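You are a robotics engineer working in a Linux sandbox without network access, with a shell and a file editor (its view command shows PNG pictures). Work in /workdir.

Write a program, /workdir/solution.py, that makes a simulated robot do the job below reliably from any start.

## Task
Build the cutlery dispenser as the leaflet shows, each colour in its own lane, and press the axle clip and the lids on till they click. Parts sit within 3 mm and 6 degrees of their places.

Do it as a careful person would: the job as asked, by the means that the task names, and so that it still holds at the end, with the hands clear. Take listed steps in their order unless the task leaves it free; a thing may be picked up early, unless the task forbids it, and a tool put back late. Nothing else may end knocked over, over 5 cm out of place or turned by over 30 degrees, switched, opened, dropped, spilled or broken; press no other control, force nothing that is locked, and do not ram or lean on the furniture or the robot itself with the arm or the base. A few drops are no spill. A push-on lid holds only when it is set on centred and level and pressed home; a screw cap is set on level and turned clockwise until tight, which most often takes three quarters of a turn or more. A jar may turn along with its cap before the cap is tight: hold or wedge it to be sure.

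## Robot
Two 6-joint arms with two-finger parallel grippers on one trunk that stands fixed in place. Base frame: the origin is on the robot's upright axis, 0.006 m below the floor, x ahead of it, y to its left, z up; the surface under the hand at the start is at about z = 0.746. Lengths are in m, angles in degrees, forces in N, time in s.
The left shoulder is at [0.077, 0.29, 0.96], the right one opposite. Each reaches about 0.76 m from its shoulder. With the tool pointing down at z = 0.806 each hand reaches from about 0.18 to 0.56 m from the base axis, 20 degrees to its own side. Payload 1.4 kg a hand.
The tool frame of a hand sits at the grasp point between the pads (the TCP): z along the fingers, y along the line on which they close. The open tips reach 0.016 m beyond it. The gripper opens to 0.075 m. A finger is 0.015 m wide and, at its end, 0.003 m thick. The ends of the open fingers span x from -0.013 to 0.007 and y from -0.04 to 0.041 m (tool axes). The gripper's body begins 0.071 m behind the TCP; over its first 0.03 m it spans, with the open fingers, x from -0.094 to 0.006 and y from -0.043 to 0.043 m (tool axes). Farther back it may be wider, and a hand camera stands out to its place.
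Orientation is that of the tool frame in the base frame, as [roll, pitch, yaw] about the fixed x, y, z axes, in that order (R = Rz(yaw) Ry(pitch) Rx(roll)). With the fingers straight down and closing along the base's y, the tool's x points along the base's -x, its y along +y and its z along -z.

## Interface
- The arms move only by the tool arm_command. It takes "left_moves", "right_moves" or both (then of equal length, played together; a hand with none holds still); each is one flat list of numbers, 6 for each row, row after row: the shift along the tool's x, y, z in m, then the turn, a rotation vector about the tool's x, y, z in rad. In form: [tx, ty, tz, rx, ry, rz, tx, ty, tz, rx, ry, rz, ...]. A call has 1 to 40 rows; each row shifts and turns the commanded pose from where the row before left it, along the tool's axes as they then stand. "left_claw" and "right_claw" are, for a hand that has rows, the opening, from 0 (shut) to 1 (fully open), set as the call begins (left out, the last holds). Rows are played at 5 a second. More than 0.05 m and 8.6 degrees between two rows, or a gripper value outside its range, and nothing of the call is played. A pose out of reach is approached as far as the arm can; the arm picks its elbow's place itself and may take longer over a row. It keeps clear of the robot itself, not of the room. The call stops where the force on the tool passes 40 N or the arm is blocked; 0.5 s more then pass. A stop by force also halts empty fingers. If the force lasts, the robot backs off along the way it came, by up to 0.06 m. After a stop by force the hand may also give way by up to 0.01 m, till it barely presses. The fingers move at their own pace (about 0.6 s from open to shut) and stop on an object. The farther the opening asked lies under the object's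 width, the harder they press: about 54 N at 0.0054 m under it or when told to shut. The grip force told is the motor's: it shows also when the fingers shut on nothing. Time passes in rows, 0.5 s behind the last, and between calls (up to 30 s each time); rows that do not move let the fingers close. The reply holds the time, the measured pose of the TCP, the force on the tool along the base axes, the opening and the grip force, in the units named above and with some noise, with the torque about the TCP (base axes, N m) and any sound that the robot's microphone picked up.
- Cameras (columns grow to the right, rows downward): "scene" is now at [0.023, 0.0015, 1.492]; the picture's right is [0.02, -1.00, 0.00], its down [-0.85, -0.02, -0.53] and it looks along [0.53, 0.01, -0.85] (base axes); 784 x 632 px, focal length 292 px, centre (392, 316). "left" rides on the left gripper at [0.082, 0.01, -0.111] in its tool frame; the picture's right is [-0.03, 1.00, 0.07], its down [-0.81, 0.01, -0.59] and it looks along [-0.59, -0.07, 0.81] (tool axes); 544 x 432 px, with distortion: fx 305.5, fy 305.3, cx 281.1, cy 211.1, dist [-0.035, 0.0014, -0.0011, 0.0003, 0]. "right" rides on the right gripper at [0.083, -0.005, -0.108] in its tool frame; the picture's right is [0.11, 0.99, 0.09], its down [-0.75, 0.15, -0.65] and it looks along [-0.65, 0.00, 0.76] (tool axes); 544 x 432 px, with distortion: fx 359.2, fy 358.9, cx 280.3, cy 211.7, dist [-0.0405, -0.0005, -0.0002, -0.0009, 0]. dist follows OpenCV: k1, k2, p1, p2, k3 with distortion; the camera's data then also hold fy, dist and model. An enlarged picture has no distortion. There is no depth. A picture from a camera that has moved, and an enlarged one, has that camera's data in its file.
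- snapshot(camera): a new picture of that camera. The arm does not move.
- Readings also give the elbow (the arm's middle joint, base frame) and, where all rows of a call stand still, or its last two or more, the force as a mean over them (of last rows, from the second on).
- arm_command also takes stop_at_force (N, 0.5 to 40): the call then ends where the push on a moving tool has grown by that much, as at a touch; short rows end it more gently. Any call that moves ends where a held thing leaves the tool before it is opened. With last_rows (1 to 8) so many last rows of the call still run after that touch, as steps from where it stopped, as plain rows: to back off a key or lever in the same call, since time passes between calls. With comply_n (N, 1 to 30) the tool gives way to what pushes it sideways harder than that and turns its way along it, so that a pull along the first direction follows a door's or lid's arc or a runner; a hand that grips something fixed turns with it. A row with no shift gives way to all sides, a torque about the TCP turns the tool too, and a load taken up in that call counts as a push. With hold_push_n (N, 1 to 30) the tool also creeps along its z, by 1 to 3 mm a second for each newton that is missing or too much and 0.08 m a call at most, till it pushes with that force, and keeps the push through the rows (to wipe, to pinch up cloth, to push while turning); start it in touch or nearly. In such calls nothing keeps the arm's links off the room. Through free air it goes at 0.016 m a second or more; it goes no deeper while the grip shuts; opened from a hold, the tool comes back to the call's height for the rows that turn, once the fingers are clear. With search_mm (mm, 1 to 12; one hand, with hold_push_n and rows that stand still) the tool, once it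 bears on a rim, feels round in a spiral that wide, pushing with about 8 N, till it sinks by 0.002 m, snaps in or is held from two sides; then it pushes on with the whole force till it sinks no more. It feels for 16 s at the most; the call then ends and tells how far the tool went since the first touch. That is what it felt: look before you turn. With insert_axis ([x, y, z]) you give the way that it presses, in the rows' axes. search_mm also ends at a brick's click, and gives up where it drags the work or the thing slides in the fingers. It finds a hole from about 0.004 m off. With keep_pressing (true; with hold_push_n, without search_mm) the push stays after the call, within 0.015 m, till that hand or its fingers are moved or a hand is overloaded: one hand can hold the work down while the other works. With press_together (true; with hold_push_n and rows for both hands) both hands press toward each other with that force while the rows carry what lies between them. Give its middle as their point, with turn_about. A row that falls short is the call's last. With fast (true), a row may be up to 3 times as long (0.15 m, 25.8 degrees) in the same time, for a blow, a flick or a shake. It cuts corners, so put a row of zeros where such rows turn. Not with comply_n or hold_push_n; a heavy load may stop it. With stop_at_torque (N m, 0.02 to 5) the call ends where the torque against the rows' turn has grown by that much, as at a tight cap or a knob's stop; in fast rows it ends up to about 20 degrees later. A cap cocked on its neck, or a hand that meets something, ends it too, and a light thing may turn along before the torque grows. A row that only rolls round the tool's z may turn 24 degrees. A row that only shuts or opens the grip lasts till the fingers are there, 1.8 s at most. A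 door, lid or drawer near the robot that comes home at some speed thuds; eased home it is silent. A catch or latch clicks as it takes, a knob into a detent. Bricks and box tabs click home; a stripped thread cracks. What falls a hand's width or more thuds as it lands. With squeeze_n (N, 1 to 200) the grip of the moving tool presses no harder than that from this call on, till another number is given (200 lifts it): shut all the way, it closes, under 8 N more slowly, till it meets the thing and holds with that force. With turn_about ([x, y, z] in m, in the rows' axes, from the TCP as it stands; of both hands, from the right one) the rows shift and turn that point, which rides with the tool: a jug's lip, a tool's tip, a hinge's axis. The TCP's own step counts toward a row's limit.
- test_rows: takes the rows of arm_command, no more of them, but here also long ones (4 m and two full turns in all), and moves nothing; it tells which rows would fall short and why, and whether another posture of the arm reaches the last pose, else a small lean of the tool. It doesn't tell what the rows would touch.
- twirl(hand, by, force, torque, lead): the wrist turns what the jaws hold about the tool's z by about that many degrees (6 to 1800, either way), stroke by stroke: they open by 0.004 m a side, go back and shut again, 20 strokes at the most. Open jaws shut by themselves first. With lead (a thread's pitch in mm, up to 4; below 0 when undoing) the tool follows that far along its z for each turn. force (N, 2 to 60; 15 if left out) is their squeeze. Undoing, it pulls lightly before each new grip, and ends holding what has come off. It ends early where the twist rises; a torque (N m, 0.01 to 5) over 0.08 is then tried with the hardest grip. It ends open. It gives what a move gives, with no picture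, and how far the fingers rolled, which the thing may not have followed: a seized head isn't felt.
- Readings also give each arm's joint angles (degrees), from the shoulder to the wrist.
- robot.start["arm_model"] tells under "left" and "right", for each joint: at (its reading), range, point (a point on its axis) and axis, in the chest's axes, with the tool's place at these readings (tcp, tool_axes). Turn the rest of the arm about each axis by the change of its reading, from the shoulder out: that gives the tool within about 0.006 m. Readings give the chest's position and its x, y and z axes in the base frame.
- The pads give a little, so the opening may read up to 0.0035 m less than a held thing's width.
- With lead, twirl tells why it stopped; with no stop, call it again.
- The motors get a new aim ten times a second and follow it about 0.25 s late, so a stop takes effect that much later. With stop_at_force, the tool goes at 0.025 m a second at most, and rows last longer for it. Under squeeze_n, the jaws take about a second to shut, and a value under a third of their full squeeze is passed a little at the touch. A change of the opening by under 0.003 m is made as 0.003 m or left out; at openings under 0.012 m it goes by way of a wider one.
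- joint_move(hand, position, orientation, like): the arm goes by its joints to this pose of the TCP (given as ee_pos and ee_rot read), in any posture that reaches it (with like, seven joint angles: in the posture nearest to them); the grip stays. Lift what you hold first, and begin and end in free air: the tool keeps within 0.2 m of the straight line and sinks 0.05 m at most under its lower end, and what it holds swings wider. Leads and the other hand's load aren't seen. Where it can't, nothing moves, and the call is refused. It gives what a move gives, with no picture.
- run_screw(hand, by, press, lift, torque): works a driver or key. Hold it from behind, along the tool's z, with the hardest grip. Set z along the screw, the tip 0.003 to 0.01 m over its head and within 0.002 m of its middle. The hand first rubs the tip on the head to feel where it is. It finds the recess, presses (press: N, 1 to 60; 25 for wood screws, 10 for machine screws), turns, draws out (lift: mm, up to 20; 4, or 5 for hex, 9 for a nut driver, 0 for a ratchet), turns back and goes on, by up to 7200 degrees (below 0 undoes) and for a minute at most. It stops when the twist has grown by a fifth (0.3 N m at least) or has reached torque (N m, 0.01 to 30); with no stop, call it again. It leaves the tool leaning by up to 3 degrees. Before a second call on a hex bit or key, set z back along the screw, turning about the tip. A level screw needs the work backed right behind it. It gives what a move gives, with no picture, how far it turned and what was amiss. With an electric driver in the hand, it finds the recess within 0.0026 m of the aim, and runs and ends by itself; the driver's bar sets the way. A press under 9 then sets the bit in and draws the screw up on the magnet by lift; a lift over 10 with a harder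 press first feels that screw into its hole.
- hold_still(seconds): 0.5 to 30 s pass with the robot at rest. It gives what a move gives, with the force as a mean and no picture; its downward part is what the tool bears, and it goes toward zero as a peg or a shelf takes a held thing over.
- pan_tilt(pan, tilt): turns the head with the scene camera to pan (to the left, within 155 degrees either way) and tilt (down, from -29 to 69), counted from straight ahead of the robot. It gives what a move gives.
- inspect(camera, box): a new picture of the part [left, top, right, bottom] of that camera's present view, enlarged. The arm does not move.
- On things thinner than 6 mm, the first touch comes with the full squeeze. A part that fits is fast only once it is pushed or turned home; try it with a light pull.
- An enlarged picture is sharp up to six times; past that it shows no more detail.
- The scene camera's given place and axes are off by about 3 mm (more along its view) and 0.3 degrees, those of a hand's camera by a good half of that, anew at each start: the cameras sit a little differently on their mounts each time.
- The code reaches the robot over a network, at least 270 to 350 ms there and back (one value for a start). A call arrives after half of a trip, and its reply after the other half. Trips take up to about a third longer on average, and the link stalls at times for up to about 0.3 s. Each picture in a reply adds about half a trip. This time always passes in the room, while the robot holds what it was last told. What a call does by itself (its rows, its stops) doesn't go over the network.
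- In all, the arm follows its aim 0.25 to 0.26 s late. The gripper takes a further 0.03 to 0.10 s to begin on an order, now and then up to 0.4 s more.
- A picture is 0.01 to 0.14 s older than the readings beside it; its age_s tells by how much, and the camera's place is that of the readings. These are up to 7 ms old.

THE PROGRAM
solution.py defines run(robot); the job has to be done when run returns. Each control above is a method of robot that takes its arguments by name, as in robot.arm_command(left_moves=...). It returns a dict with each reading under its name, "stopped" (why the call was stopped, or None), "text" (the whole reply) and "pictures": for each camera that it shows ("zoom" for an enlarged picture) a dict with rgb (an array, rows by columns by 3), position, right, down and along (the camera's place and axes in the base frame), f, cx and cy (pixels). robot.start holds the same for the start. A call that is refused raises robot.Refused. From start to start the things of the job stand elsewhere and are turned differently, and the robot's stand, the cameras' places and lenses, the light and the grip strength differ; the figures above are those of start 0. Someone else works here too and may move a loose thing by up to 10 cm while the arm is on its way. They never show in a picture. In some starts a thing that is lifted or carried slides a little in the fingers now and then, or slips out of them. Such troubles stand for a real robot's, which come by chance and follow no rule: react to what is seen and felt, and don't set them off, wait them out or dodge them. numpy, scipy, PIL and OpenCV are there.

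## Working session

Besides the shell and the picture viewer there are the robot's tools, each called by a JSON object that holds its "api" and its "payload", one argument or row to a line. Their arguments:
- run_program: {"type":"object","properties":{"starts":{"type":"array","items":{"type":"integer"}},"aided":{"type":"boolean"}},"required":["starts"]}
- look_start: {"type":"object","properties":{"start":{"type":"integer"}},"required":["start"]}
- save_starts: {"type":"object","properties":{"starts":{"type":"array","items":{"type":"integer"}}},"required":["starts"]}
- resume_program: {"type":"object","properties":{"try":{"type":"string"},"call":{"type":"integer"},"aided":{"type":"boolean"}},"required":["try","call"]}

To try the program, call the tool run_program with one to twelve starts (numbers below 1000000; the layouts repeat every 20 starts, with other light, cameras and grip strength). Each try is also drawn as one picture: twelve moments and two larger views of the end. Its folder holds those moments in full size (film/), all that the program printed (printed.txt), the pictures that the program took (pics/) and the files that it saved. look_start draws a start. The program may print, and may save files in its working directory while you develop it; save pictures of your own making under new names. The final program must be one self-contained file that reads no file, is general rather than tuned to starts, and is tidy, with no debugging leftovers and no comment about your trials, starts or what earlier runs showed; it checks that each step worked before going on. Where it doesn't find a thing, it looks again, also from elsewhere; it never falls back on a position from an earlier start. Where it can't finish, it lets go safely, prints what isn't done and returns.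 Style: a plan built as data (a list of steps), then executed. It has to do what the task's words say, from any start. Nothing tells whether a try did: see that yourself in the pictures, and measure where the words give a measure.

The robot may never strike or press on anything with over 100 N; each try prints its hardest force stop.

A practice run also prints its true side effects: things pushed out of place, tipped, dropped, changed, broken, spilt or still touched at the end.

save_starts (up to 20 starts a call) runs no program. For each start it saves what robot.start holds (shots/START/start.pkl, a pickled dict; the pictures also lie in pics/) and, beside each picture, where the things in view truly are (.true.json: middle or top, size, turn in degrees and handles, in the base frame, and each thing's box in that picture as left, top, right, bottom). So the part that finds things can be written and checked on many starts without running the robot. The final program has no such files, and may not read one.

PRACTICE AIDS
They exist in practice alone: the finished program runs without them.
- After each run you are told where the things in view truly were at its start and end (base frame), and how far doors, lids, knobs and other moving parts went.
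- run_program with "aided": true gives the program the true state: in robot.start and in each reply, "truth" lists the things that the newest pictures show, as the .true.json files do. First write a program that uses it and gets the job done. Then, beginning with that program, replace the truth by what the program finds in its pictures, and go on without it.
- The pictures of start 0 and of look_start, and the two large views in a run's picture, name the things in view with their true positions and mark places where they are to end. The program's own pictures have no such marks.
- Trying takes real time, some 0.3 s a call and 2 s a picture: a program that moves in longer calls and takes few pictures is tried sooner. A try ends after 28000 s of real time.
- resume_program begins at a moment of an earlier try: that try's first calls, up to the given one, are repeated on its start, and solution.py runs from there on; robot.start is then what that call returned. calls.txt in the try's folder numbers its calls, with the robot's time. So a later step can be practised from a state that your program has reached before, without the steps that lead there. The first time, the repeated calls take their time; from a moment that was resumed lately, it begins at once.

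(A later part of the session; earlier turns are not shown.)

```bash
cd /workdir && cat src/c_vision.py
```

```text
# ---------------------------------------------------------------- pictures

HUES = {"green": (135, 38, 0.30), "orange": (25, 17, 0.55), "blue": (213, 24, 0.45), "red": (352, 15, 0.40)}
DIRECTIONS = 8


def ramp(values, low, high):
    return np.clip((values - low) / (high - low), 0, 1)


def camera_frame(picture):
    return from_axes([picture["right"], picture["down"], picture["along"]], picture["position"])


class View:
    """A picture without distortion, with the maps of colour and edges that are made from it."""

    def __init__(self, camera, picture):
        self.camera = camera
        self.given = camera_frame(picture)
        self.focal = float(picture["f"])
        self.centre = np.array([picture["cx"], picture["cy"]], float) - 0.5
        self.rgb = np.ascontiguousarray(picture["rgb"], np.uint8)
        if picture.get("dist") is not None:
            lens = np.array([[self.focal, 0, self.centre[0]], [0, picture["fy"], self.centre[1]], [0, 0, 1]])
            plain = lens.copy()
            plain[1, 1] = self.focal
            self.rgb = cv2.undistort(self.rgb, lens, np.array(picture["dist"], float), None, plain)
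        self.size = np.array(self.rgb.shape[1::-1])
        smooth = cv2.GaussianBlur(self.rgb.astype(np.float32), (0, 0), 0.8)
        self.tone = np.sqrt(smooth + 4)
        self.hsv = cv2.split(cv2.cvtColor(smooth, cv2.COLOR_RGB2HSV))
        self._tints = {}
        self._reaches = None

    def project(self, points):
        """Pixels of points that are given in the camera's axes."""
        return self.focal * points[..., :2] / np.maximum(points[..., 2:], 1e-3) + self.centre

    def rays(self, pixels):
        pixels = np.asarray(pixels, float)
        return np.concatenate([(pixels - self.centre) / self.focal, np.ones(pixels.shape[:-1] + (1,))], -1)

    def shows(self, pixels, border=4):
        return ((pixels > border) & (pixels < self.size - 1 - border)).all(-1)

    def tint(self, colour):
        """How well each pixel has that colour, from 0 to 1; "plain" is none of the strong colours."""
        if colour not in self._tints:
            hue, saturation, value = self.hsv
            if colour == "plain":
                match = 1 - ramp(saturation, 0.45, 0.65) * ramp(value * saturation, 25, 45)
            else:
                middle, width, least = HUES[colour]
                off = np.abs(hue - middle)
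                match = (ramp(np.minimum(off, 360 - off), width + 6, width - 4)
                         * ramp(saturation, least - 0.08, least + 0.08) * ramp(value * saturation, 6, 16))
            self._tints[colour] = match.astype(np.float32)
        return self._tints[colour]

    def reaches(self):
        """For each of some directions, how far each pixel is from an edge that faces that way."""
        if self._reaches is None:
            dx, dy = (cv2.Sobel(self.tone, cv2.CV_32F, *order, scale=25).astype(np.int16) for order in ((1, 0), (0, 1)))
            rows, columns = np.nonzero(cv2.Canny(dx, dy, 18, 36, L2gradient=True))
            dx, dy = dx[rows, columns].astype(float), dy[rows, columns].astype(float)
            angle = np.arctan2(2 * (dx * dy).sum(1), (dx * dx - dy * dy).sum(1)) / (2 * math.pi) * DIRECTIONS
            self._reaches = np.empty((DIRECTIONS, *self.rgb.shape[:2]), np.float32)
            for index in range(DIRECTIONS):
                like = np.abs((angle - index + DIRECTIONS / 2) % DIRECTIONS - DIRECTIONS / 2) < 0.9
                blank = np.ones(self.rgb.shape[:2], np.uint8)
                blank[rows[like], columns[like]] = 0
                self._reaches[index] = cv2.distanceTransform(blank, cv2.DIST_L2, 3)
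        return self._reaches


def read_at(image, pixels):
    grid = pixels.reshape(len(pixels), -1, 2).astype(np.float32)
    values = cv2.remap(image, grid, None, cv2.INTER_LINEAR, borderMode=cv2.BORDER_REPLICATE)
    return values.reshape(pixels.shape[:-1] + image.shape[2:])


class Outline:
    """The edge points of one shape that a view should show, and how they move with the shape."""

    def __init__(self, view, eye, shape, frame, scale, colour, hidden, pitch=5.0):
        self.view, self.colour = view, colour
        to_camera = inverse(eye) @ frame
        local = carry(to_camera, shape.points * scale)
        pixels = view.project(local)
        run = view.project(local + shape.tangents @ to_camera[:3, :3].T * shape.spacing * scale) - pixels
        length = np.linalg.norm(run, axis=1)
        own_eye = carry(inverse(frame), eye[:3, 3]) / scale
        facing = np.einsum("nkj,nj->nk", shape.normals, unit(own_eye - shape.points))
        rim = facing[:, 0] * facing[:, 1] < 0
        chosen = np.flatnonzero((local[:, 2] > 0.03) & view.shows(pixels) & (shape.rank < length / pitch)
                                & (facing.max(1) >= 0) & (rim | ~shape.smooth))
        chosen = chosen[~shape.hides(own_eye, shape.points[chosen], -0.05 * MM)]
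        chosen = chosen[~hidden(carry(frame, shape.points[chosen] * scale))]
        self.chosen, self.edge = chosen, shape.edge[chosen]
        self.pixels, self.along = pixels[chosen], unit(run[chosen])
        self.across = self.along[:, ::-1] * [1, -1]
        local = local[chosen]
        self.pixel_size = local[:, 2] / view.focal
        axes = eye[:3, :3].T
        by_shift = (axes[:2] - (local[:, :2] / local[:, 2:])[:, :, None] * axes[2]) / self.pixel_size[:, None, None]
        points = self.points = carry(eye, local)
        by_scale = by_shift @ (points - frame[:3, 3])[:, :, None]
        self.motion = np.concatenate([by_shift, np.cross(points[:, None], by_shift), by_scale], axis=2)
        outward = np.einsum("nij,nj->ni", by_shift, shape.normals[chosen].sum(1) @ frame[:3, :3].T)
        self.across[(outward * self.across).sum(1) < 0] *= -1
        self.rim = rim[chosen]
        self.slope = np.einsum("ni,nij->nj", self.across, self.motion)
        self.offsets = self.strengths = None
        # Edges of a rare direction, like the ends of a rod, count for more.
        directions = self.across.T @ self.across / max(len(chosen), 1) + 0.05 * np.eye(2)
        self.worth = (self.across @ np.linalg.inv(directions) * self.across).sum(1)

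    def __len__(self):
        return len(self.chosen)

    def find_edges(self, reach):
        """Notes the likeliest edges of the picture on a line across each point."""
        steps = np.arange(-reach - 3, reach + 4)
        line = self.pixels[:, None] + steps[:, None] * self.across[:, None]
        profile = sum(read_at(self.view.tone, line + k * self.along[:, None]) for k in (-2, 0, 2)) / 3
        contrast = np.linalg.norm(profile[:, 2:] - profile[:, :-2], axis=2)
        before, here, after = contrast[:, 1:-3], contrast[:, 2:-2], contrast[:, 3:-1]
        strongest = cv2.dilate(contrast, np.ones((1, 7), np.uint8))[:, 2:-2]
        strength = ((here >= before) & (here > after)) * ramp(here, 0.12, 0.6) * ramp(here / (strongest + 1e-6), 0.2, 0.7)
        tint = read_at(self.view.tint(self.colour), line)
        inner, outer = tint[:, 1:-5], tint[:, 5:-1]
        strength *= 0.05 + 0.95 * np.where(self.rim[:, None], np.maximum(inner, tint[:, :-6]), np.maximum(inner, outer))
        offsets = steps[3:-3] + 0.5 * (before - after) / np.minimum(before - 2 * here + after, -1e-6)
        best = np.argsort(-strength * (1 - 0.5 * np.abs(steps[3:-3]) / reach), axis=1)[:, :4]
        self.offsets = np.clip(np.take_along_axis(offsets, best, 1), -reach - 1, reach + 1)
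        self.strengths = np.take_along_axis(strength, best, 1)

    def blur(self):
        """How far, in pixels, a true edge may lie from the model's."""
        return np.hypot(0.7, 0.25 * MM / self.pixel_size)

    def match(self, expected, spread):
        """For each point: where its edge lies, and how sure it is that there is one."""
        width = np.hypot(self.blur(), spread)[:, None]
        votes = self.strengths * np.exp(-0.5 * ((self.offsets - np.reshape(expected, (-1, 1))) / width) ** 2)
        best = votes.argmax(1)[:, None]
        vote = np.take_along_axis(votes, best, 1)[:, 0]
        return np.take_along_axis(self.offsets, best, 1)[:, 0], vote / (vote + 0.12)

    def evidence(self, motion, spread):
        """What the edges tell of the shape's motion and growth: information, its pull, and the match."""
        offsets, sureness = self.match(self.slope @ motion, spread)
        weighted = self.slope.T * (0.3 * sureness / (self.blur() ** 2 + spread ** 2))
        information = weighted @ self.slope
        # However many points agree, model and lens leave some doubt about the whole.
        middle = self.points.mean(0)
        floor = math.hypot(0.12 * MM, 0.25 * np.median(self.pixel_size))
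        extent = np.linalg.norm(self.points - middle, axis=1).mean()
        root = np.diag([1.0] * 6 + [1.5 * floor / extent])
        root[:6, :6] = twists(shift(*middle)) * np.repeat([floor, floor / extent], 3)
        softening = np.linalg.inv(np.eye(7) + information @ root @ root.T)
        return softening @ information, softening @ weighted @ offsets, np.average(sureness, weights=self.worth)


def search(outlines, motions, rng):
    """The guess, in standard deviations along the motions' axes, that lays the outlines on edges."""
    view = outlines[0].view
    pixels = np.vstack([outline.pixels for outline in outlines])
    across = np.vstack([outline.across for outline in outlines])
    colours = sorted({outline.colour for outline in outlines})
    colour = np.concatenate([np.full(len(outline), colours.index(outline.colour)) for outline in outlines])
    inset = np.concatenate([outline.rim for outline in outlines])[:, None] * across * 2
    worth = np.cumsum(np.concatenate([outline.worth for outline in outlines]))
    some = np.searchsorted(worth, (np.arange(220) + 0.5) / 220 * worth[-1])
    motion = np.vstack(motions)[some].reshape(2 * len(some), -1)
    _, sizes, axes = np.linalg.svd(motion / math.sqrt(len(some)), full_matrices=False)
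    axes, sizes = axes[sizes > 0.7], sizes[sizes > 0.7]
    if not len(sizes):
        return np.zeros(motion.shape[1])
    motion = (axes @ motion.T).astype(np.float32)
    pixels, inset, colour = pixels[some].astype(np.float32) + 0.5, inset[some].astype(np.float32), colour[some]
    facing = np.rint(np.arctan2(across[some, 1], across[some, 0]) / math.pi * DIRECTIONS).astype(int) % DIRECTIONS
    reaches, tints = view.reaches(), np.stack([view.tint(name) for name in colours])
    width, height = view.size

    def look_up(maps, layer, at):
        column = np.clip(at[..., 0].astype(np.int32), 0, width - 1)
        row = np.clip(at[..., 1].astype(np.int32), 0, height - 1)
        return maps.ravel()[(layer * height + row) * width + column]

    def cost(guesses, slack):
        at = pixels + (guesses.astype(np.float32) @ motion).reshape(len(guesses), -1, 2)
        miss = np.minimum(look_up(reaches, facing, at) / slack, 1) + 0.5 * (1 - look_up(tints, colour, at - inset))
        return miss.mean(1) + 0.004 * (guesses ** 2).sum(1)

    count = int(np.clip(120 * sizes[0], 300, 3000))
    guesses = np.vstack([np.zeros(len(sizes)), rng.normal(size=(count, len(sizes))) * rng.uniform(0.4, 1.4, (count, 1))])
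    stride = max(0.3 * sizes[0], 2.0)
    while True:
        best = guesses[np.argsort(cost(guesses, 2.5 + 1.5 * stride))[:30]]
        if stride < 0.6:
            return best[0] @ axes
        noise = rng.normal(size=(450, len(sizes))) * np.minimum(stride / sizes, 0.6) * rng.uniform(0.2, 1, (450, 1))
        guesses = np.vstack([best, np.repeat(best, 15, axis=0) + noise])
        stride *= 0.75


def scan(view, eye, part, lying, scale, guesses, tint, rng):
    """The likeliest few places (x, y, heading) of a part that lies as that frame does, moved about."""
    shape = part.shape
    above = carry(inverse(lying), lying[:3, 3] + [-0.4, 0, 1])
    open_edges = np.flatnonzero(shape.normals.any((1, 2)) & ~shape.hides(above, shape.points, -0.05 * MM)
                                & (~shape.smooth | ((shape.normals @ unit(above)).prod(1) < 0)))
    some = open_edges[np.linspace(0, len(open_edges) - 1, 70).astype(int)]
    upright = lying[:3, :3].T
    points = shape.points[some] * scale @ upright + lying[2, 3] * UP
    ends = np.c_[np.vstack([points, points + shape.tangents[some] @ upright * MM]), np.ones(2 * len(some))]
    normals = shape.normals[some] @ upright
    reaches, near_tint = view.reaches(), cv2.dilate(tint, np.ones((3, 3), np.uint8))
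    middle_of_tint = cv2.erode(tint, np.ones((5, 5), np.uint8)) * (part.colour != "plain")

    def cost(places, slack):
        frames = np.tile(np.eye(4), (len(places), 1, 1))
        frames[:, :3, :3] = Rotation.from_rotvec(places[:, 2:] * UP).as_matrix()
        frames[:, :2, 3] = places[:, :2]
        local = ends.astype(np.float32) @ (inverse(eye) @ frames)[:, :3].transpose(0, 2, 1).astype(np.float32)
        pixels, ahead = np.split(view.project(local), 2, axis=1)
        run = ahead - pixels
        facing = np.rint(np.arctan2(-run[..., 0], run[..., 1]) / math.pi * DIRECTIONS).astype(int) % DIRECTIONS
        toward = np.einsum("gi,gij->gj", eye[:3, 3] - lying[2, 3] * UP - frames[:, :3, 3], frames[:, :3, :3])
        first, second = toward @ normals[:, 0].T > 0, toward @ normals[:, 1].T > 0
        column, row = np.clip(pixels + 0.5, 0, view.size - 1).astype(int).transpose(2, 0, 1)
        miss = (np.minimum(reaches[facing, row, column] / slack, 1) + 1 - near_tint[row, column]
                + (first != second) * middle_of_tint[row, column])
        miss[~view.shows(pixels)] = 1.2
        return (miss * (first | second)).sum(1) / np.maximum((first | second).sum(1), 1)

    pixel = (eye[2, 3] - lying[2, 3]) / view.focal
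    units = np.array([pixel, pixel, 1.5 * pixel / shape.radius])
    costs = np.concatenate([cost(chunk, 9) for chunk in np.array_split(guesses, 1 + len(guesses) // 3000)])
    places = guesses[np.argsort(costs)[:200]]
    for stride, kept in ((4, 200), (3, 150), (2.5, 100), (2, 70), (1.5, 50), (1, 50), (0.6, 50)):
        tries = places[:, None] + rng.normal(size=(len(places), 16, 3)) * units * stride * (np.arange(16) > 0)[:, None]
        costs = cost(tries.reshape(-1, 3), 2 + 1.5 * stride).reshape(len(places), -1)
        places = tries[np.arange(len(places)), costs.argmin(1)][np.argsort(costs.min(1))[:kept]]
    distinct = []
    for place in places:
        if all(np.abs((place - known) / units).max() > 4 for known in distinct):
            distinct.append(place)
    return [shift(x, y) @ spin(z=angle / DEG) @ lying for x, y, angle in distinct[:6]]
```

```bash
cd /workdir && cat src/d_world.py
```

```text
# ---------------------------------------------------------------- what is known of the scene

def spreads(millimetres, degrees):
    return np.r_[np.broadcast_to(millimetres, 3) * MM, np.broadcast_to(degrees, 3) * DEG]


class Filter:
    """Named values, each a vector or a frame, with one covariance over all of them."""

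    def __init__(self):
        self.value, self.slot = {}, {}
        self.covariance = np.zeros((0, 0))

    def reset(self, key, value, sigmas):
        if key not in self.slot:
            self.slot[key] = len(self.covariance) + np.arange(len(sigmas))
            self.covariance = np.pad(self.covariance, (0, len(sigmas)))
        self.value[key] = value
        self.covariance[self.slot[key]] = self.covariance[:, self.slot[key]] = 0
        self.loosen(key, sigmas)

    def loosen(self, key, sigmas):
        """Adds doubt: one standard deviation for each entry, or a matrix of such columns."""
        root = np.diag(sigmas) if np.ndim(sigmas) == 1 else sigmas
        self.covariance[np.ix_(self.slot[key], self.slot[key])] += root @ root.T

    def redefine(self, key, value, jacobian):
        """Makes a value a function of the present ones."""
        self.value[key] = value
        self.covariance[self.slot[key]] = jacobian @ self.covariance
        self.covariance[:, self.slot[key]] = self.covariance @ jacobian.T

    def picker(self, key):
        rows = np.zeros((len(self.slot[key]), len(self.covariance)))
        rows[np.arange(len(rows)), self.slot[key]] = 1
        return rows

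    def stepped(self, values, step):
        return {key: nudged(value, step[self.slot[key]]) if value.ndim == 2 else value + step[self.slot[key]]
                for key, value in values.items()}

    def observe(self, jacobian, surprise, sigmas):
        shared = jacobian @ self.covariance
        gain = np.linalg.solve(shared @ jacobian.T + np.diag(np.square(sigmas)), shared).T
        self.value = self.stepped(self.value, gain @ surprise)
        self.covariance = self.covariance - gain @ shared


class World(Filter):
    """The frames of hands, cameras and parts. A part's frame is kept relative to what carries it."""

    DRIFT = np.array([0.13, 0.13, 0.18, 0.2, 0.16, 0.14]) * DEG
    BACKLASH = np.array([0.15, 0, 0, 0, 0.06, 0.05]) * DEG
    SAG = np.array([0, 0.5, 0.5, 2, 4, 0]) * DEG
    GOOD_MATCH = 0.5

    def __init__(self, start):
        super().__init__()
        self.rng = np.random.default_rng(0)
        self.parent = {"table": None, "scene camera": None}
        self.chain, self.angles, self.opening, self.mount, self.backlash = {}, {}, {}, {}, {}
        self.rests = {}
        self.reset("scale", np.ones(1), [0.05])
        self.reset("table", shift(z=0.742), spreads((0, 0, 8), (0.15, 0.15, 0)))
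        for side in SIDES:
            self._add_arm(side, start)

    def _add_arm(self, side, start):
        chain = self.chain[side] = Chain(start["arm_model"][side], start["chest position"])
        self.angles[side] = np.radians(start[f"{side}_joint angles"])[JOINTS]
        self.backlash[side] = np.zeros(6)
        self.reset((side, "offsets"), np.zeros(6), np.array([0.6, 0.6, 0.6, 3.5, 1.8, 3]) * DEG)
        self.reset((side, "drift"), np.zeros(6), self.DRIFT)
        self.reset((side, "sag"), self.SAG, self.SAG)
        self.reset((side, "base"), shift(*chain.points[0]), np.zeros(6))
        # The readings are about right at the fingertips, however far the wrist's angles are off.
        at_tips = np.linalg.solve(twists(shift(*chain.home_tool[:3, 3])), chain.screws(chain.HOME))
        at_tips[3:] = at_tips[:, :3] = 0
        self.redefine((side, "base"), self.value[side, "base"], -at_tips @ self.picker((side, "offsets")))
        self.loosen((side, "base"), spreads((4, 6, 3), (0.25, 0.3, 0)))
        self.read_arm(side, start)
        self.mount[side] = inverse(chain.tool(self.angles[side])) @ camera_frame(start["pictures"][side])
        self.parent[f"{side} camera"] = side
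        self.reset(f"{side} camera", self.mount[side], spreads((1.7, 1.7, 3), 0.2))

    # ---- readings

    def read_arm(self, side, reply):
        rotation = Rotation.from_euler("xyz", reply[f"{side}_ee_rot"], degrees=True).as_matrix()
        self.opening[side] = reply[f"{side}_gripper_width"]
        self._read_tool(side, pose(rotation, reply[f"{side}_ee_pos"]), np.radians(reply[f"{side}_joint angles"])[JOINTS])

    def read_view(self, view):
        if view.camera in SIDES:
            self._read_tool(view.camera, view.given @ inverse(self.mount[view.camera]), self.angles[view.camera])
        elif "scene camera" not in self.value:
            self.reset("scene camera", view.given, spreads((3, 3, 5), 0.3))

    def _read_tool(self, side, frame, angles):
        chain, key = self.chain[side], (side, "drift")
        tool = chain.tool(angles)
        weights = 1 / spreads(0.1, 0.05)
        rates = np.linalg.solve(twists(tool), chain.screws(angles)) * weights[:, None]
        angles = angles + np.linalg.solve(rates.T @ rates + np.eye(6) / (0.3 * DEG) ** 2,
                                          rates.T @ (weights * step_between(tool, frame)))
        travel, self.angles[side] = angles - self.angles[side], angles
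        self.backlash[side] = np.clip(self.backlash[side] - 0.7 * travel, -self.BACKLASH, self.BACKLASH)
        moved = np.maximum(np.abs(travel) - 0.08 * DEG, 0)
        memory = np.exp(-moved.sum() / (60 * DEG) - np.minimum(moved, self.BACKLASH) / (1.5 * DEG))
        self.redefine(key, memory * self.value[key], memory[:, None] * self.picker(key))
        self.loosen(key, self.DRIFT * np.sqrt(1 - memory ** 2))

    # ---- frames

    @property
    def scale(self):
        return self.value["scale"][0]

    @property
    def parts(self):
        return [name for name in self.parent if isinstance(name, Part)]

    def sized(self, frame):
        """A frame whose position is in the kit's nominal millimetres, in metres."""
        return pose(frame[:3, :3], frame[:3, 3] * self.scale * MM)

    def _levers(self, side, angles):
        """The lever on which the hand's weight works at each joint."""
        chain = self.chain[side]
        screws = chain.screws(angles)
        return -(screws[:3].T + np.cross(screws[3:].T, carry(chain.tool(angles), [-0.04, 0, -0.09])))[:, 2]

    def joint_errors(self, side, angles):
        return (self.value[side, "offsets"] + self.value[side, "drift"] + self.backlash[side]
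                + self.value[side, "sag"] * self._levers(side, angles))

    def footing(self, side):
        return self.value[side, "base"] @ shift(*-self.chain[side].points[0])

    def posture(self, side, tools):
        """The readings at which the tool truly is at a frame, or at each of some frames close together."""
        true = self.chain[side].solve(inverse(self.footing(side)) @ tools)
        return true - self.joint_errors(side, np.nan_to_num(true.reshape(-1, 6)[-1]) - self.value[side, "offsets"])

    def links(self, side, angles):
        errors = self.joint_errors(side, np.reshape(angles, (-1, 6))[-1])
        return self.footing(side) @ self.chain[side].links(angles + errors)

    def tool_at(self, side, angles):
        return self.links(side, angles)[..., -1, :, :] @ self.chain[side].home_tool

    def frame(self, name):
        if name in SIDES:
            return self.tool_at(name, self.angles[name])
        if isinstance(name, tuple):
            side, sign = name
            return self.frame(side) @ shift(y=sign * self.opening[side] / 2)
        return np.eye(4) if name is None else self.frame(self.parent[name]) @ self.value[name]

    def jacobian(self, name):
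        """How a frame moves in the base frame with each of the filter's entries."""
        if name is None:
            return np.zeros((6, len(self.covariance)))
        if isinstance(name, tuple):
            return self.jacobian(name[0])
        if name not in SIDES:
            return self.jacobian(self.parent[name]) + twists(self.frame(name)) @ self.picker(name)
        angles = self.angles[name]
        by_joint = twists(self.footing(name)) @ self.chain[name].screws(angles + self.joint_errors(name, angles))
        joints = (self.picker((name, "offsets")) + self.picker((name, "drift"))
                  + self._levers(name, angles)[:, None] * self.picker((name, "sag")))
        return by_joint @ joints + twists(self.value[name, "base"]) @ self.picker((name, "base"))

    def doubt(self, name, relative_to, point=(0, 0, 0)):
        """The standard deviations of a point's place and of the turn, along the other frame's axes."""
        axes = pose(self.frame(relative_to)[:3, :3], carry(self.frame(name), point))
        rates = np.linalg.solve(twists(axes), self.jacobian(name) - self.jacobian(relative_to))
        return np.sqrt(np.abs(np.diag(rates @ self.covariance @ rates.T)))

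    def place(self, part, frame, sigmas):
        self.parent[part] = "table"
        self.reset(part, inverse(self.frame("table")) @ frame, np.zeros(6))
        self.unsettle(part, sigmas)

    def unsettle(self, part, sigmas, axes=None):
        """Adds doubt along and about some axes; if none are given, upright ones through the part's middle."""
        frame = self.frame(part)
        axes = shift(*carry(frame, part.shape.middle * self.scale)) if axes is None else axes
        self.loosen(part, np.linalg.solve(twists(frame), twists(axes)) * sigmas)

    def attach(self, part, carrier):
        frame = self.frame(part)
        self.redefine(part, inverse(self.frame(carrier)) @ frame,
                      np.linalg.solve(twists(frame), self.jacobian(part) - self.jacobian(carrier)))
        self.parent[part] = carrier

    def forget(self, part):
        self.parent.pop(part, None)

    def held(self, side):
        return next((part for part in self.parts if self.parent[part] == side), None)

    # ---- solids

    def enlarged(self, frames):
        return frames * [self.scale, self.scale, self.scale, 1]

    def arm_solids(self, side, angles=None, opening=None):
        """The arm's shapes by name, each with its frame in one posture or its frames in many."""
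        chain = self.chain[side]
        links = self.links(side, self.angles[side] if angles is None else angles)
        tool = links[..., -1, :, :] @ chain.home_tool
        half = (self.opening[side] if opening is None else opening) / 2
        solids = {(side, sign): (shape, tool @ shift(y=sign * half)) for sign, shape in FINGERS.items()}
        solids[side, "palm"] = PALM, tool
        solids[f"{side} camera"] = CAMERA_CASE, tool @ self.mount[side]
        for joint, shape in LIMBS.items():
            solids[side, "limb", joint] = shape, links[..., joint, :, :] @ shift(*chain.points[joint])
        return solids

    def solids(self):
        parts = {part: (part.shape, self.enlarged(self.frame(part))) for part in self.parts}
        return {**parts, **self.arm_solids("left"), **self.arm_solids("right")}

    def overlaps(self, part):
        inside = carry(self.frame(part), (part.shape.probes + part.shape.middle) / 2 * self.scale)
        return any(known.shape.distance(carry(inverse(self.frame(known)), inside) / self.scale).min() < -4 * MM
                   for known in self.parts if known not in (part, TRAY))

    # ---- pictures

    def outline(self, view, name, solids):
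        camera = f"{view.camera} camera"
        eye = self.frame(camera)

        def hidden(points):
            covered = np.zeros(len(points), bool)
            for key, (shape, frame) in solids.items():
                if key not in (name, camera) and key != (view.camera, "palm") and len(points):
                    margin = -0.4 if isinstance(key, Part) else 1.0 if shape in FINGERS.values() else 4.0
                    back = np.linalg.inv(frame)
                    covered |= shape.hides(carry(back, eye[:3, 3]), carry(back, points), margin * MM)
            if view.camera in SIDES:
                back = inverse(solids[view.camera, "palm"][1])
                covered |= RAIL.hides(carry(back, eye[:3, 3]), carry(back, points), 0)
            return covered

        if isinstance(name, Part):
            return Outline(view, eye, name.shape, self.frame(name), self.scale, name.colour, hidden)
        return Outline(view, eye, FINGERS[name[1]], self.frame(name), 1.0, "plain", hidden)

    def _sightings(self, view, names):
        """For each thing that shows: its outline, and how it moves and grows before the camera."""
        solids, by_eye = self.solids(), self.jacobian(f"{view.camera} camera")
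        outlines = {name: self.outline(view, name, solids) for name in names}
        return {name: (outline, np.vstack([self.jacobian(name) - by_eye, self.picker("scale") * isinstance(name, Part)]))
                for name, outline in outlines.items() if len(outline) >= 12}

    def fit(self, view, names, keep=True):
        """Lays these things' models on a picture. Returns, for each that shows, how well it matches."""
        before, size = self.value, len(self.covariance)
        seen = self._sightings(view, names)
        if not seen:
            return {}
        variances, axes = np.linalg.eigh(self.covariance)
        root = axes * np.sqrt(np.abs(variances))
        step = root @ search([outline for outline, _ in seen.values()],
                             [outline.motion @ (rates @ root) for outline, rates in seen.values()], self.rng)
        scores = {}
        for widths in ((4, 3), (2.5, 1.5), (1, 0.5)):
            self.value, centre = self.stepped(before, step), step
            seen = self._sightings(view, names)
            for outline, _ in seen.values():
                outline.find_edges(int(4 + 2 * widths[0]))
            for width in widths:
                information, pull, scores = np.zeros((size, size)), np.zeros(size), {}
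                for name, (outline, rates) in seen.items():
                    weight, drag, scores[name] = outline.evidence(rates @ (step - centre), width)
                    if scores[name] > 0.35:
                        information += rates.T @ weight @ rates
                        pull += rates.T @ drag
                narrowed = np.linalg.solve(np.eye(size) + self.covariance @ information, self.covariance)
                step = narrowed @ (pull + information @ centre)
        self.value = before
        if keep and scores and max(scores.values()) > self.GOOD_MATCH:
            self.value, self.covariance = self.stepped(before, step), (narrowed + narrowed.T) / 2
        return scores

    def share_in_view(self, view, part):
        to_camera = inverse(self.frame(f"{view.camera} camera")) @ self.frame(part)
        return view.shows(view.project(carry(to_camera, part.shape.probes * self.scale))).mean()

    def on_table(self, view, pixels, height):
        """Where the rays through these pixels pass that height."""
        eye = self.frame(f"{view.camera} camera")
        rays = view.rays(pixels) @ eye[:3, :3].T
        return eye[:3, 3] + rays * (height - eye[2, 3]) / np.minimum(rays[:, 2:], -1e-3)

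    def unclaimed_tint(self, view, part):
        """The part's colour in the picture, less what other known parts account for."""
        tint = view.tint(part.colour).copy()
        if part == TRAY:
            tint *= view.hsv[2] > 0.6 * np.percentile(view.hsv[2], 90)
        to_camera = inverse(self.frame(f"{view.camera} camera"))
        for known in self.parts:
            if known != part and known.colour == part.colour and known != STAND:
                corners = view.project(carry(to_camera @ self.frame(known), known.shape.corners * self.scale))
                hull = cv2.convexHull(np.rint(corners).astype(np.int32))
                cv2.polylines(cv2.fillConvexPoly(tint, hull, 0), [hull], True, 0, 3)
        return tint

    def spot(self, view, part, lying, turned):
        """Seeks a part all over the table. Returns the best match and its frame."""
        tint = self.unclaimed_tint(view, part)
        filled = cv2.morphologyEx(tint, cv2.MORPH_CLOSE, np.ones((int(view.focal / 15) | 1,) * 2, np.uint8))
        middle = carry(lying, part.shape.middle * self.scale)
        spots = self.on_table(view, np.argwhere(filled > 0.5)[:, ::-1], middle[2])[:, :2]
        spots = spots[((spots > WORK_AREA.min(0)[:2]) & (spots < WORK_AREA.max(0)[:2])).all(1)]
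        if len(spots) < 20:
            return 0.0, None
        count = int(turned * (600 if part.colour == "plain" else 80))
        angles = self.rng.uniform(-turned, turned, count) * DEG
        origins = self.rng.choice(spots, count) - Rotation.from_rotvec(angles[:, None] * UP).apply(middle)[:, :2]
        best = 0.0, None
        for frame in scan(view, self.frame(f"{view.camera} camera"), part, lying, self.scale,
                          np.c_[origins, angles], tint, self.rng):
            self.place(part, frame, FOUND)
            score = self.fit(view, [part], keep=False).get(part, 0) * self.share_in_view(view, part)
            if score > best[0] and not self.overlaps(part):
                best = score, frame
        self.forget(part)
        return best


WORK_AREA = box((0.24, 0.76), (-0.62, 0.62), (0.73, 0.86))
FOUND = spreads((3, 3, 0.8), (0.4, 0.4, 3))
```

```bash
cd /workdir && cat src/g_eyes.py src/h_builder.py; cat dev/harness.py dev/common.py dev/try1.py dev/lib.py dev/mont.py
```

```text
# ---------------------------------------------------------------- looking

class Eyes:
    """Takes pictures and brings what they show into the world."""

    def __init__(self, robot, world):
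        self.robot, self.world = robot, world
        self.whole = {camera: View(camera, picture) for camera, picture in robot.start["pictures"].items()}

    def view(self, camera, points=None):
        """A new picture, enlarged to the neighbourhood of these points if there are any."""
        picture, whole = None, self.whole[camera]
        if points is not None:
            local = carry(inverse(self.world.frame(f"{camera} camera")), points)
            pixels, border = whole.project(local), 0.018 * whole.focal / np.maximum(local[:, 2:], 0.05)
            low, high = np.maximum((pixels - border).min(0), 0), np.minimum((pixels + border).max(0), whole.size)
            share = max(((high - low) / whole.size).max(), 1 / 6)
            if share < 0.8:
                corner = np.clip((low + high - share * whole.size) / 2, 0, (1 - share) * whole.size)
                part = np.r_[corner, corner + share * whole.size].tolist()
                picture = self.robot.inspect(camera=camera, box=part)["pictures"]["zoom"]
        view = View(camera, picture or self.robot.snapshot(camera=camera)["pictures"][camera])
        self.world.read_view(view)
        return view

    def corners(self, part):
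        return carry(self.world.frame(part), part.shape.bounds * self.world.scale)

    def match(self, view, part):
        """How well the part's model fits the picture, or None if it is out of sight."""
        return self.world.fit(view, [part]).get(part)

    def overview(self):
        """Overlapping pictures of the whole work area."""
        return [self.view("scene", box((0.28, 0.75), (y - 0.27, y + 0.27), (0.74, 0.8))) for y in (0.33, 0, -0.33)]

    def locate(self, part, views, turned):
        """Seeks a part that lies as it was laid out, and checks the find in a close-up."""
        world = self.world
        lying = shift(z=world.frame("table")[2, 3] + LAID_OUT[part.kind] * world.scale * MM)
        finds = sorted((world.spot(view, part, lying, turned) for view in views), key=lambda find: -find[0])
        for score, frame in finds:
            if score > 0.45:
                world.place(part, frame, FOUND)
                if (self.match(self.view("scene", self.corners(part)), part) or 0) > world.GOOD_MATCH:
                    return True
        world.forget(part)
        return False

    def lanes(self):
        """Each colour's lane, read from the labels on the stand."""
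        world = self.world
        labels = [carry(world.frame(STAND), lane_label(lane) * world.scale * MM) for lane in LANES]
        view = self.view("scene", np.vstack(labels))
        votes = {}
        for lane, label in zip(LANES, labels):
            pixels = np.rint(view.project(carry(inverse(world.frame("scene camera")), label))).astype(np.int32)
            inside = cv2.fillConvexPoly(np.zeros(view.rgb.shape[:2], np.uint8), pixels, 1) > 0
            votes.update({(colour, lane): view.tint(colour)[inside].mean() for colour in COLOURS})
        orders = [dict(zip(order, LANES)) for order in itertools.permutations(COLOURS)]
        return max(orders, key=lambda order: sum(votes[pair] for pair in order.items()))


# ---------------------------------------------------------------- the work

FINGERTIPS = box((-12, 12), (-12, 12), [10]) * MM
PRESSING_POINT = np.array([5.6, 0, 16]) * MM


class Builder:
    """Carries out the steps of the plan."""

    def __init__(self, robot):
        self.robot = robot
        self.world = World(robot.start)
        self.eyes, self.planner = Eyes(robot, self.world), Planner(self.world)
        self.arms = {side: Arm(robot, self.world, side) for side in SIDES}
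        self.lanes, self.turned, self.grips = {}, {}, {}

    # ---- getting ready

    def survey(self, parts):
        """Finds every part and reads the lanes' colours."""
        for arm in self.arms.values():
            arm.jump(resting(arm.side))
        self.robot.pan_tilt(pan=0, tilt=55)
        self.eyes.view("scene")
        views = self.eyes.overview()
        kinds = ["stand", "lid", "magazine", "lever", "tray", "axle", "clip"]
        for part in sorted([STAND, *parts], key=lambda part: kinds.index(part.kind)):
            if self.eyes.locate(part, views, 45) and part.kind in RESTS:
                self.world.rests[part.kind] = self.world.frame(part)
        self.lanes = self.eyes.lanes()

    def calibrate(self, arm):
        """Learns an arm's errors from how its camera sees the fingers and the kit."""
        world, side = self.world, arm.side
        inward = -1 if side == "left" else 1
        middle = carry(world.frame(STAND), [0, 0, 0.05])
        for aside, yaw, tilt, distance in ((0, 25, 28, 0.4), (0, 60, 15, 0.33), (0.15, -5, 20, 0.36)):
            target = self.planner.facing(side, middle - [0, inward * aside, 0], inward * yaw, tilt, distance)
            arm.travel(self.planner.route(side, target))
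            view = self.eyes.view(side)
            world.fit(view, [(side, 1), (side, -1)])
            world.fit(view, world.parts)
        self.park(arm)

    def park(self, arm):
        if gap(arm.tool, resting(arm.side))[0] > 0.05:
            arm.travel(self.planner.route(arm.side, resting(arm.side)))

    # ---- where parts belong

    def seat(self, part, turned=None):
        """The frame that the part has in the finished dispenser."""
        world, lane = self.world, self.lanes.get(part.colour, 0)
        base, place = world.frame(STAND), {
            "tray": (TRAY_X, 0, TRAY_Z),
            "lever": (BORE_X, lane, BORE_Z),
            "axle": (BORE_X, -SIDE, BORE_Z),
            "clip": (BORE_X, SIDE + 5, 55.2),
            "magazine": ((POCKET_FRONT + POCKET_BACK) / 2, lane, DECK),
            "lid": (0, 0, MAGAZINE_HEIGHT - LID_SKIRT)}[part.kind]
        if part.kind == "lid":
            base = world.frame(Part("magazine", part.colour))
        return base @ world.sized(shift(*place)) @ spin(z=self.turned.get(part, 0) if turned is None else turned)

    def short_of_seat(self, part, distance, turned=None):
        return self.seat(part, turned) @ shift(*np.multiply(HANDLING[part.kind].way_out, distance))

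    def depth(self, part):
        return HANDLING[part.kind].depth * self.world.scale * MM

    def way_to_go(self, part):
        return step_between(self.seat(part), self.world.frame(part))[:3] @ HANDLING[part.kind].way_out

    def is_seated(self, part):
        distance, angle = gap(self.seat(part), self.world.frame(part))
        return distance < 2.3 * MM and angle < 4.5 * DEG

    # ---- taking parts

    def fetch(self, part):
        """Gets the part into a hand that can seat it, and returns that arm."""
        world, planner = self.world, self.planner
        here = world.frame(part)
        takes, puts = {}, {}
        for side in SIDES:
            obstacles = planner.obstacles(side, [part, *world.arm_solids(other(side))])
            takes[side] = planner.ranked(side, part, [here, raised(here, 0.04)], obstacles)
            for turned in (0, 180) if HANDLING[part.kind].reversible else (0,):
                frames = [self.short_of_seat(part, out, turned) for out in (0, self.depth(part) + 0.02)]
                puts[side, turned] = planner.ranked(side, part, frames + [raised(frames[0], 0.035)], obstacles)
        direct = [(grip.cost + strain + takes[side][grip], side, grip, turned)
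                  for (side, turned), grips in puts.items() for grip, strain in grips.items() if grip in takes[side]]
        if not direct:
            raise Setback(f"no grip serves for the {part}")
        _, side, grip, self.turned[part] = min(direct, key=lambda way: way[0])
        self.park(self.arms[other(side)])
        self.pick(self.arms[side], part, grip)
        return self.arms[side]

    def pick(self, arm, part, grip):
        world = self.world

        def target(height):
            return raised(world.frame(part) @ grip.tool(world), height)

        arm.travel(self.planner.route(arm.side, target(0.04)), grip.opening(world))
        for height, doubt in ((0.032, 3), (0.005, 0.5)):
            view = self.eyes.view(arm.side)
            world.fit(view, [known for known in world.parts if known != part])
            world.unsettle(part, spreads((doubt, doubt, 0.3), (0.2, 0.2, doubt)))
            if (self.eyes.match(view, part) or 0) < world.GOOD_MATCH:
                world.forget(part)
                raise Setback(f"the {part} is not where it was")
            arm.glide(target(height))
        self.eyes.match(self.eyes.view(arm.side), part)
        arm.settle(target(0), FINGERTIPS, np.eye(3), 1.2 * MM)
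        self.close_on(arm, part, grip)
        arm.glide(raised(arm.tool, 0.035), free=False)
        self.eyes.match(self.eyes.view(arm.side), part)

    def close_on(self, arm, part, grip):
        world, handling = self.world, HANDLING[part.kind]
        arm.set_fingers(0, handling.squeeze)
        if abs(arm.opening + MM - grip.width * world.scale * MM) > 3.5 * MM:
            arm.set_fingers(grip.opening(world))
            raise Setback(f"the fingers missed the {part}")
        world.attach(part, arm.side)
        world.unsettle(part, spreads((1, 3, 1), 2.5), arm.tool)
        pads = world.frame(part) @ grip.tool(world)
        squared = [1, 3, 5]
        rates = np.linalg.solve(twists(pads), twists(world.frame(part))) @ world.picker(part)
        world.observe(rates[squared], step_between(pads, arm.tool)[squared], spreads(0.5, 1)[squared])
        self.grips[arm.side] = grip
        arm.load = handling.weight, carry(world.value[part], part.shape.middle * world.scale)

    def let_go(self, arm, carrier):
        world, part = self.world, self.world.held(arm.side)
        world.attach(part, carrier)
        world.unsettle(part, spreads(1, 0.001 / part.shape.radius / DEG))
        arm.set_fingers(self.grips[arm.side].opening(world))
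        arm.load = 0.0, np.zeros(3)

    # ---- seating parts

    def watch(self, arm, part, slide):
        """Looks at the held part, which may have slid by some millimetres, and at where it is to go."""
        world = self.world
        world.unsettle(part, slide * spreads((1, 0.15, 1), (0.2, 0.8, 0.2)), arm.tool)
        world.unsettle(STAND, spreads((0.3, 0.3, 0.05), (0.01, 0.01, 0.05)))
        built = [known for known in world.parts if STAND in (known, world.parent[known])]
        leading = carry(world.frame(part), HANDLING[part.kind].leading * world.scale * MM)
        for camera, points in ((arm.side, leading[:1] if part == AXLE else None), ("scene", self.eyes.corners(part))):
            view = self.eyes.view(camera, points)
            world.fit(view, built)
            self.eyes.match(view, part)

    def insert(self, arm, part, spare=0.0):
        """Lines the held part up with its seat and slides it in, up to a spare distance."""
        world, handling, depth = self.world, HANDLING[part.kind], self.depth(part)

        def target(out):
            return self.short_of_seat(part, out) @ inverse(world.value[part])

        def aim(out):
            way = self.seat(part)[:3, :3] @ handling.way_out
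            return (target(out), carry(world.value[part], handling.leading * world.scale * MM),
                    np.eye(3) - 0.8 * np.outer(way, way))

        arm.travel(self.planner.route(arm.side, target(depth + 0.018)), pace=0.025)
        self.watch(arm, part, 3)
        for _ in range(4):
            arm.glide(target(depth + 0.005))
            for _ in range(4):
                arm.settle(*aim(depth + 0.004), handling.tolerance * MM)
                self.watch(arm, part, 0.5)
                if arm.correction(*aim(depth + 0.004))[0] < 1.4 * handling.tolerance * MM:
                    break
            step = arm.correction(*aim(depth - 0.005))[1]
            arm.follow(np.linspace(arm.angles, arm.angles + step, 5)[1:], free=False)
            stalls = 0
            while stalls < 4:
                to_go = self.way_to_go(part)
                if to_go < spare + 0.5 * MM or (stalls and to_go < spare + 1.5 * MM):
                    return
                ahead = max(to_go - (0.025 if not stalls else 0.006), spare - 0.002) - 0.002 * stalls
                arm.glide(target(ahead), 0.004, free=False)
                stalls = stalls + 1 if self.way_to_go(part) > to_go - MM else 0
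            self.watch(arm, part, 2)
        raise Setback(f"the {part} does not go in")

    def check(self, arm, part):
        """Draws the open hand up and looks whether the part sits in its place."""
        world = self.world
        arm.glide(raised(arm.tool, 0.035))
        for camera, points in ((arm.side, None), ("scene", self.eyes.corners(part))):
            view = self.eyes.view(camera, points)
            world.fit(view, [STAND])
            self.eyes.match(view, part)
        if not self.is_seated(part):
            raise Setback(f"the {part} is not in its place")

    def put_in(self, part):
        arm = self.fetch(part)
        self.insert(arm, part)
        self.let_go(arm, STAND)
        self.check(arm, part)
import pickle,time,sys,os,traceback
np.set_printoptions(precision=2,suppress=True,linewidth=200)
LOG=open('log.txt','w'); STATE=dict(clock=0,calls=0,pic=0,depth=0,truth=None,view=None)
def log(*a): print('%4.0f'%STATE['clock'],' '*STATE['depth'],*a,file=LOG,flush=True)
class Tap:
    def __init__(s,r): s.r=r; s.start=r.start; s.Refused=r.Refused
    def __getattr__(s,n):
        if n.startswith('__'): raise AttributeError(n)
        def f(**k):
            STATE['calls']+=1
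            r=getattr(s.r,n)(**k); STATE['clock']=r.get('clock',STATE['clock'])
            if r.get('truth') and r.get('pictures') and k.get('camera')=='scene': STATE['truth']=r['truth']
            odd=[l for l in r['text'].split('\n') if n in('arm_command','joint_move','hold_still') and not l.startswith(('clock','left_','right_','chest','head','left joints','right joints'))]
            if odd: log('TEXT',odd,r['stopped'])
            return r
        return f
    def __reduce__(s): return (type(None),())
def short(a):
    if isinstance(a,Arm): return a.side
    if isinstance(a,Grip): return 'grip(%s z%s c%.1f)'%(a.corner[:3,3].round(0),a.corner[:3,2].round(2),a.cost)
    if isinstance(a,np.ndarray) and a.shape==(4,4): return str((a[:3,3]*1000).round(0))
    if isinstance(a,list): return '[..]'
    return '%.4f'%a if isinstance(a,float) else str(a)
def trace(cls,name,after=None):
    g=getattr(cls,name,None)
    if g is None: return
    def f(s,*a,**k):
        if not after: log(name,*map(short,a))
        STATE['depth']+=1
        try: r=g(s,*a,**k)
        finally: STATE['depth']-=1
        if after: after(s,r,*a,**k)
        return r
    setattr(cls,name,f)
U=np.r_[[MM]*3,[DEG]*3]
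def rel(p):
    b=STATE['b']
    try: return (step_between(b.seat(p),b.world.frame(p))/U).round(1)
    except Exception: return ''
def a_follow(s,r,postures,opening=None,free=True):
    p=s.world.held(s.side)
    log('mv',s.side[0],len(postures),'dq',((postures[-1]-postures[0])/DEG).round(1) if len(postures)<5 else '','err',((postures[-1]-s.angles)/DEG).round(1),'F',np.round(s.reply[s.side+'_contact_force']),rel(p) if p else '')
def a_push(s,r,target,force,point,**k):
    p=s.world.held(s.side)
    log('push',s.side[0],force,'F',s.reply[s.side+'_contact_force'],'tip',(carry(s.tool,point)/MM).round(1),'rot',(step_between(target,s.tool)/U)[3:].round(1),rel(p) if p else '')
def flush():
    if STATE['view'] is not None:
        v,O=STATE['view']; cv2.imwrite('v/%03d.jpg'%STATE['pic'],draw(v,O.values()),[1,88]); STATE['view']=None
def a_view(s,v,*a,**k):
    flush(); STATE['pic']+=1; v.n=STATE['pic']; STATE['view']=v,{}
    pickle.dump((v.camera,v.given,v.focal,v.centre,cv2.imencode('.png',v.rgb)[1]),open('v/%03d.view'%v.n,'wb'))
_fit=World.fit
def fit(s,view,names,keep=True):
    if not keep: return _fit(s,view,names,keep)
    view.k=getattr(view,'k',-1)+1; pickle.dump((names,s),open('v/%03d_%d.pkl'%(view.n,view.k),'wb'))
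    cam=view.camera+' camera'; before={n:inverse(s.frame(cam))@s.frame(n) for n in names}
    r=_fit(s,view,names,keep); sol=s.solids(); t=[]
    for n,sc in r.items():
        o=s.outline(view,n,sol); d,a=gap(before[n],inverse(s.frame(cam))@s.frame(n)); t.append('%s %.2f/%d'%(str(n)[:9],sc,len(o))+(' d%.1f a%.1f'%(d/MM,a/DEG) if not t else ''))
        if len(o): o.find_edges(5)
        if STATE['view'] and STATE['view'][0] is view: STATE['view'][1][n]=o
    log('fit #%d'%view.n,view.camera[0],', '.join(t[:4]))
    return r
World.fit=fit
for n in [k for k,v in vars(Builder).items() if callable(v) and k not in('__init__','seat','short_of_seat','depth','way_to_go','is_seated','watch','built')]: trace(Builder,n)
trace(Builder,'watch',lambda s,r,arm,p,*a,**k:log('watch',rel(p),'sd',(s.world.doubt(p,STAND)/U).round(1)))
def a_seated(s,r,p):
    t=''
    if STATE['truth']:
        B,_=truth_frames(STATE['truth'])
        if p in B and STAND in B: t='true %s'%(step_between(B[STAND]@inverse(s.world.frame(STAND))@s.seat(p,0),B[p])/U).round(1)
    log('SEATED',p,r,rel(p),t)
trace(Builder,'is_seated',a_seated)
trace(Arm,'follow',a_follow); trace(Arm,'push',a_push); trace(Eyes,'view',a_view)
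trace(Arm,'settle',lambda s,r,*a,**k:log('settled %.2f'%(r/MM)))
trace(Arm,'set_fingers',lambda s,r,*a,**k:log('fingers',a,s.opening,s.reply[s.side+'_gripper_force']))
def checkpoint(b,name):
    flush(); pickle.dump(b,open('ck_%s.pkl'%name.replace(' ','_'),'wb')); log('CHECKPOINT',name,'call',STATE['calls'])
def restore(robot,path):
    b=pickle.load(open(path,'rb')); b.robot=b.eyes.robot=robot
    for a in b.arms.values(): a.robot=robot
    return b
import types; _m=types.ModuleType('sol'); sys.modules['sol']=_m
for _c in (Builder,World,Arm,Eyes,Planner,Part,Grip,Chain,View): _c.__module__='sol'; setattr(_m,_c.__name__,_c)
def truth_frames(tr):
    if isinstance(tr,list): tr={t['name']:t for t in tr}
    B={}
    s=np.mean([tr['dispenser stand']['size'][1]/.3,tr['dispenser stand']['size'][0]/.229]) if 'dispenser stand' in tr else 1
    for n,t in tr.items():
        c=np.array(t['centre']); w=n.split(); y=t['yaw']+90; col=w[0] if w[0] in HUES else 'plain'
        y2=(y+90)%180-90
        if w[-1]=='stand': k,T='stand',shift(*c)@spin(z=y)@shift(*(-s*MM*np.array([48.3,9.5,39.5])))
        elif w[-1]=='lever': k,T='lever',shift(*c)@spin(z=y)@shift(*(-s*MM*np.array([-17,0,8])))
        elif w[-1]=='axle': k,T='axle',shift(*c)@spin(z=(t['yaw']+90)%180-90)@shift(0,-s*.1057,0)
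        elif w[-1] in('magazine','lid','tray','clip'): k,T=w[-1],shift(*c)@spin(z=y2)@shift(z=-t['size'][2]/2)
        else: continue
        B[Part(k,'red' if k=='clip' else col)]=T
    return B,s
def draw(view,outs,z=1):
    im=(255*(view.rgb[...,::-1]/255.)**.7).astype('uint8'); im=cv2.resize(im,None,fx=z,fy=z,interpolation=cv2.INTER_CUBIC)
    for o in outs:
        if not len(o): continue
        w=o.match(0,0)[1] if o.offsets is not None else np.ones(len(o))
        for u,k in zip(o.pixels,w): cv2.circle(im,tuple(np.rint(((u+.5)*z-.5)*8).astype(int).tolist()),8,(0,255,255) if k>.5 else (255,0,255),-1,cv2.LINE_AA,3)
    return im
def run(robot):
    os.makedirs('v',exist_ok=True); robot=Tap(robot); b=STATE['b']=Builder(robot)
    b.survey([Part(k,c) for k in('magazine','lid','lever') for c in COLOURS]+[TRAY,AXLE,CLIP]); log(b.lanes,b.world.scale,len(b.world.parts))
    for a in b.arms.values(): b.calibrate(a); log(b.world.value[a.side,'offsets']/DEG,b.world.scale)
    for p in [TRAY]+[Part('lever',c) for c in COLOURS]+[AXLE]:
        checkpoint(b,str(p))
        try: b.put_in(p)
        except Setback as e: log('SETBACK',e); print(e); break
    checkpoint(b,'end')
import os,glob,pickle,time,json,sys
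os.environ['OPENBLAS_NUM_THREADS']='1'
for _f in sorted(glob.glob('/workdir/src/*.py')): exec(compile(open(_f).read(),_f,'exec'))
np.set_printoptions(precision=2,suppress=True,linewidth=170)
exec(open('/workdir/dev/common.py').read())
sys.modules['sol']=sys.modules[__name__]
def load_view(run,n):
    cam,given,f,c,png=pickle.load(open(f'/workdir/runs/{run}/v/{n:03d}.view','rb'))
    return View(cam,dict(right=given[:3,0],down=given[:3,1],along=given[:3,2],position=given[:3,3],f=f,cx=c[0]+.5,cy=c[1]+.5,rgb=cv2.imdecode(png,1)))
def load_world(run,n,k=0): return pickle.load(open(f'/workdir/runs/{run}/v/{n:03d}_{k}.pkl','rb'))
import sys,cv2,numpy as np
def mont(out,files,cols=2,gamma=.7,w=None):
    I=[cv2.imread(f) if isinstance(f,str) else f for f in files]
    h0,w0=I[0].shape[:2]
    if w: h0=int(h0*w/w0); w0=w
    I=[cv2.resize(i,(w0,h0),interpolation=cv2.INTER_AREA) for i in I]
    while len(I)%cols: I.append(I[0]*0)
    M=np.vstack([np.hstack(I[i:i+cols]) for i in range(0,len(I),cols)])
    cv2.imwrite(out,(255*(M/255.)**gamma).astype('uint8'))
if __name__=='__main__':
    mont(sys.argv[1],sys.argv[4:],int(sys.argv[2]),w=int(sys.argv[3]) or None)
```

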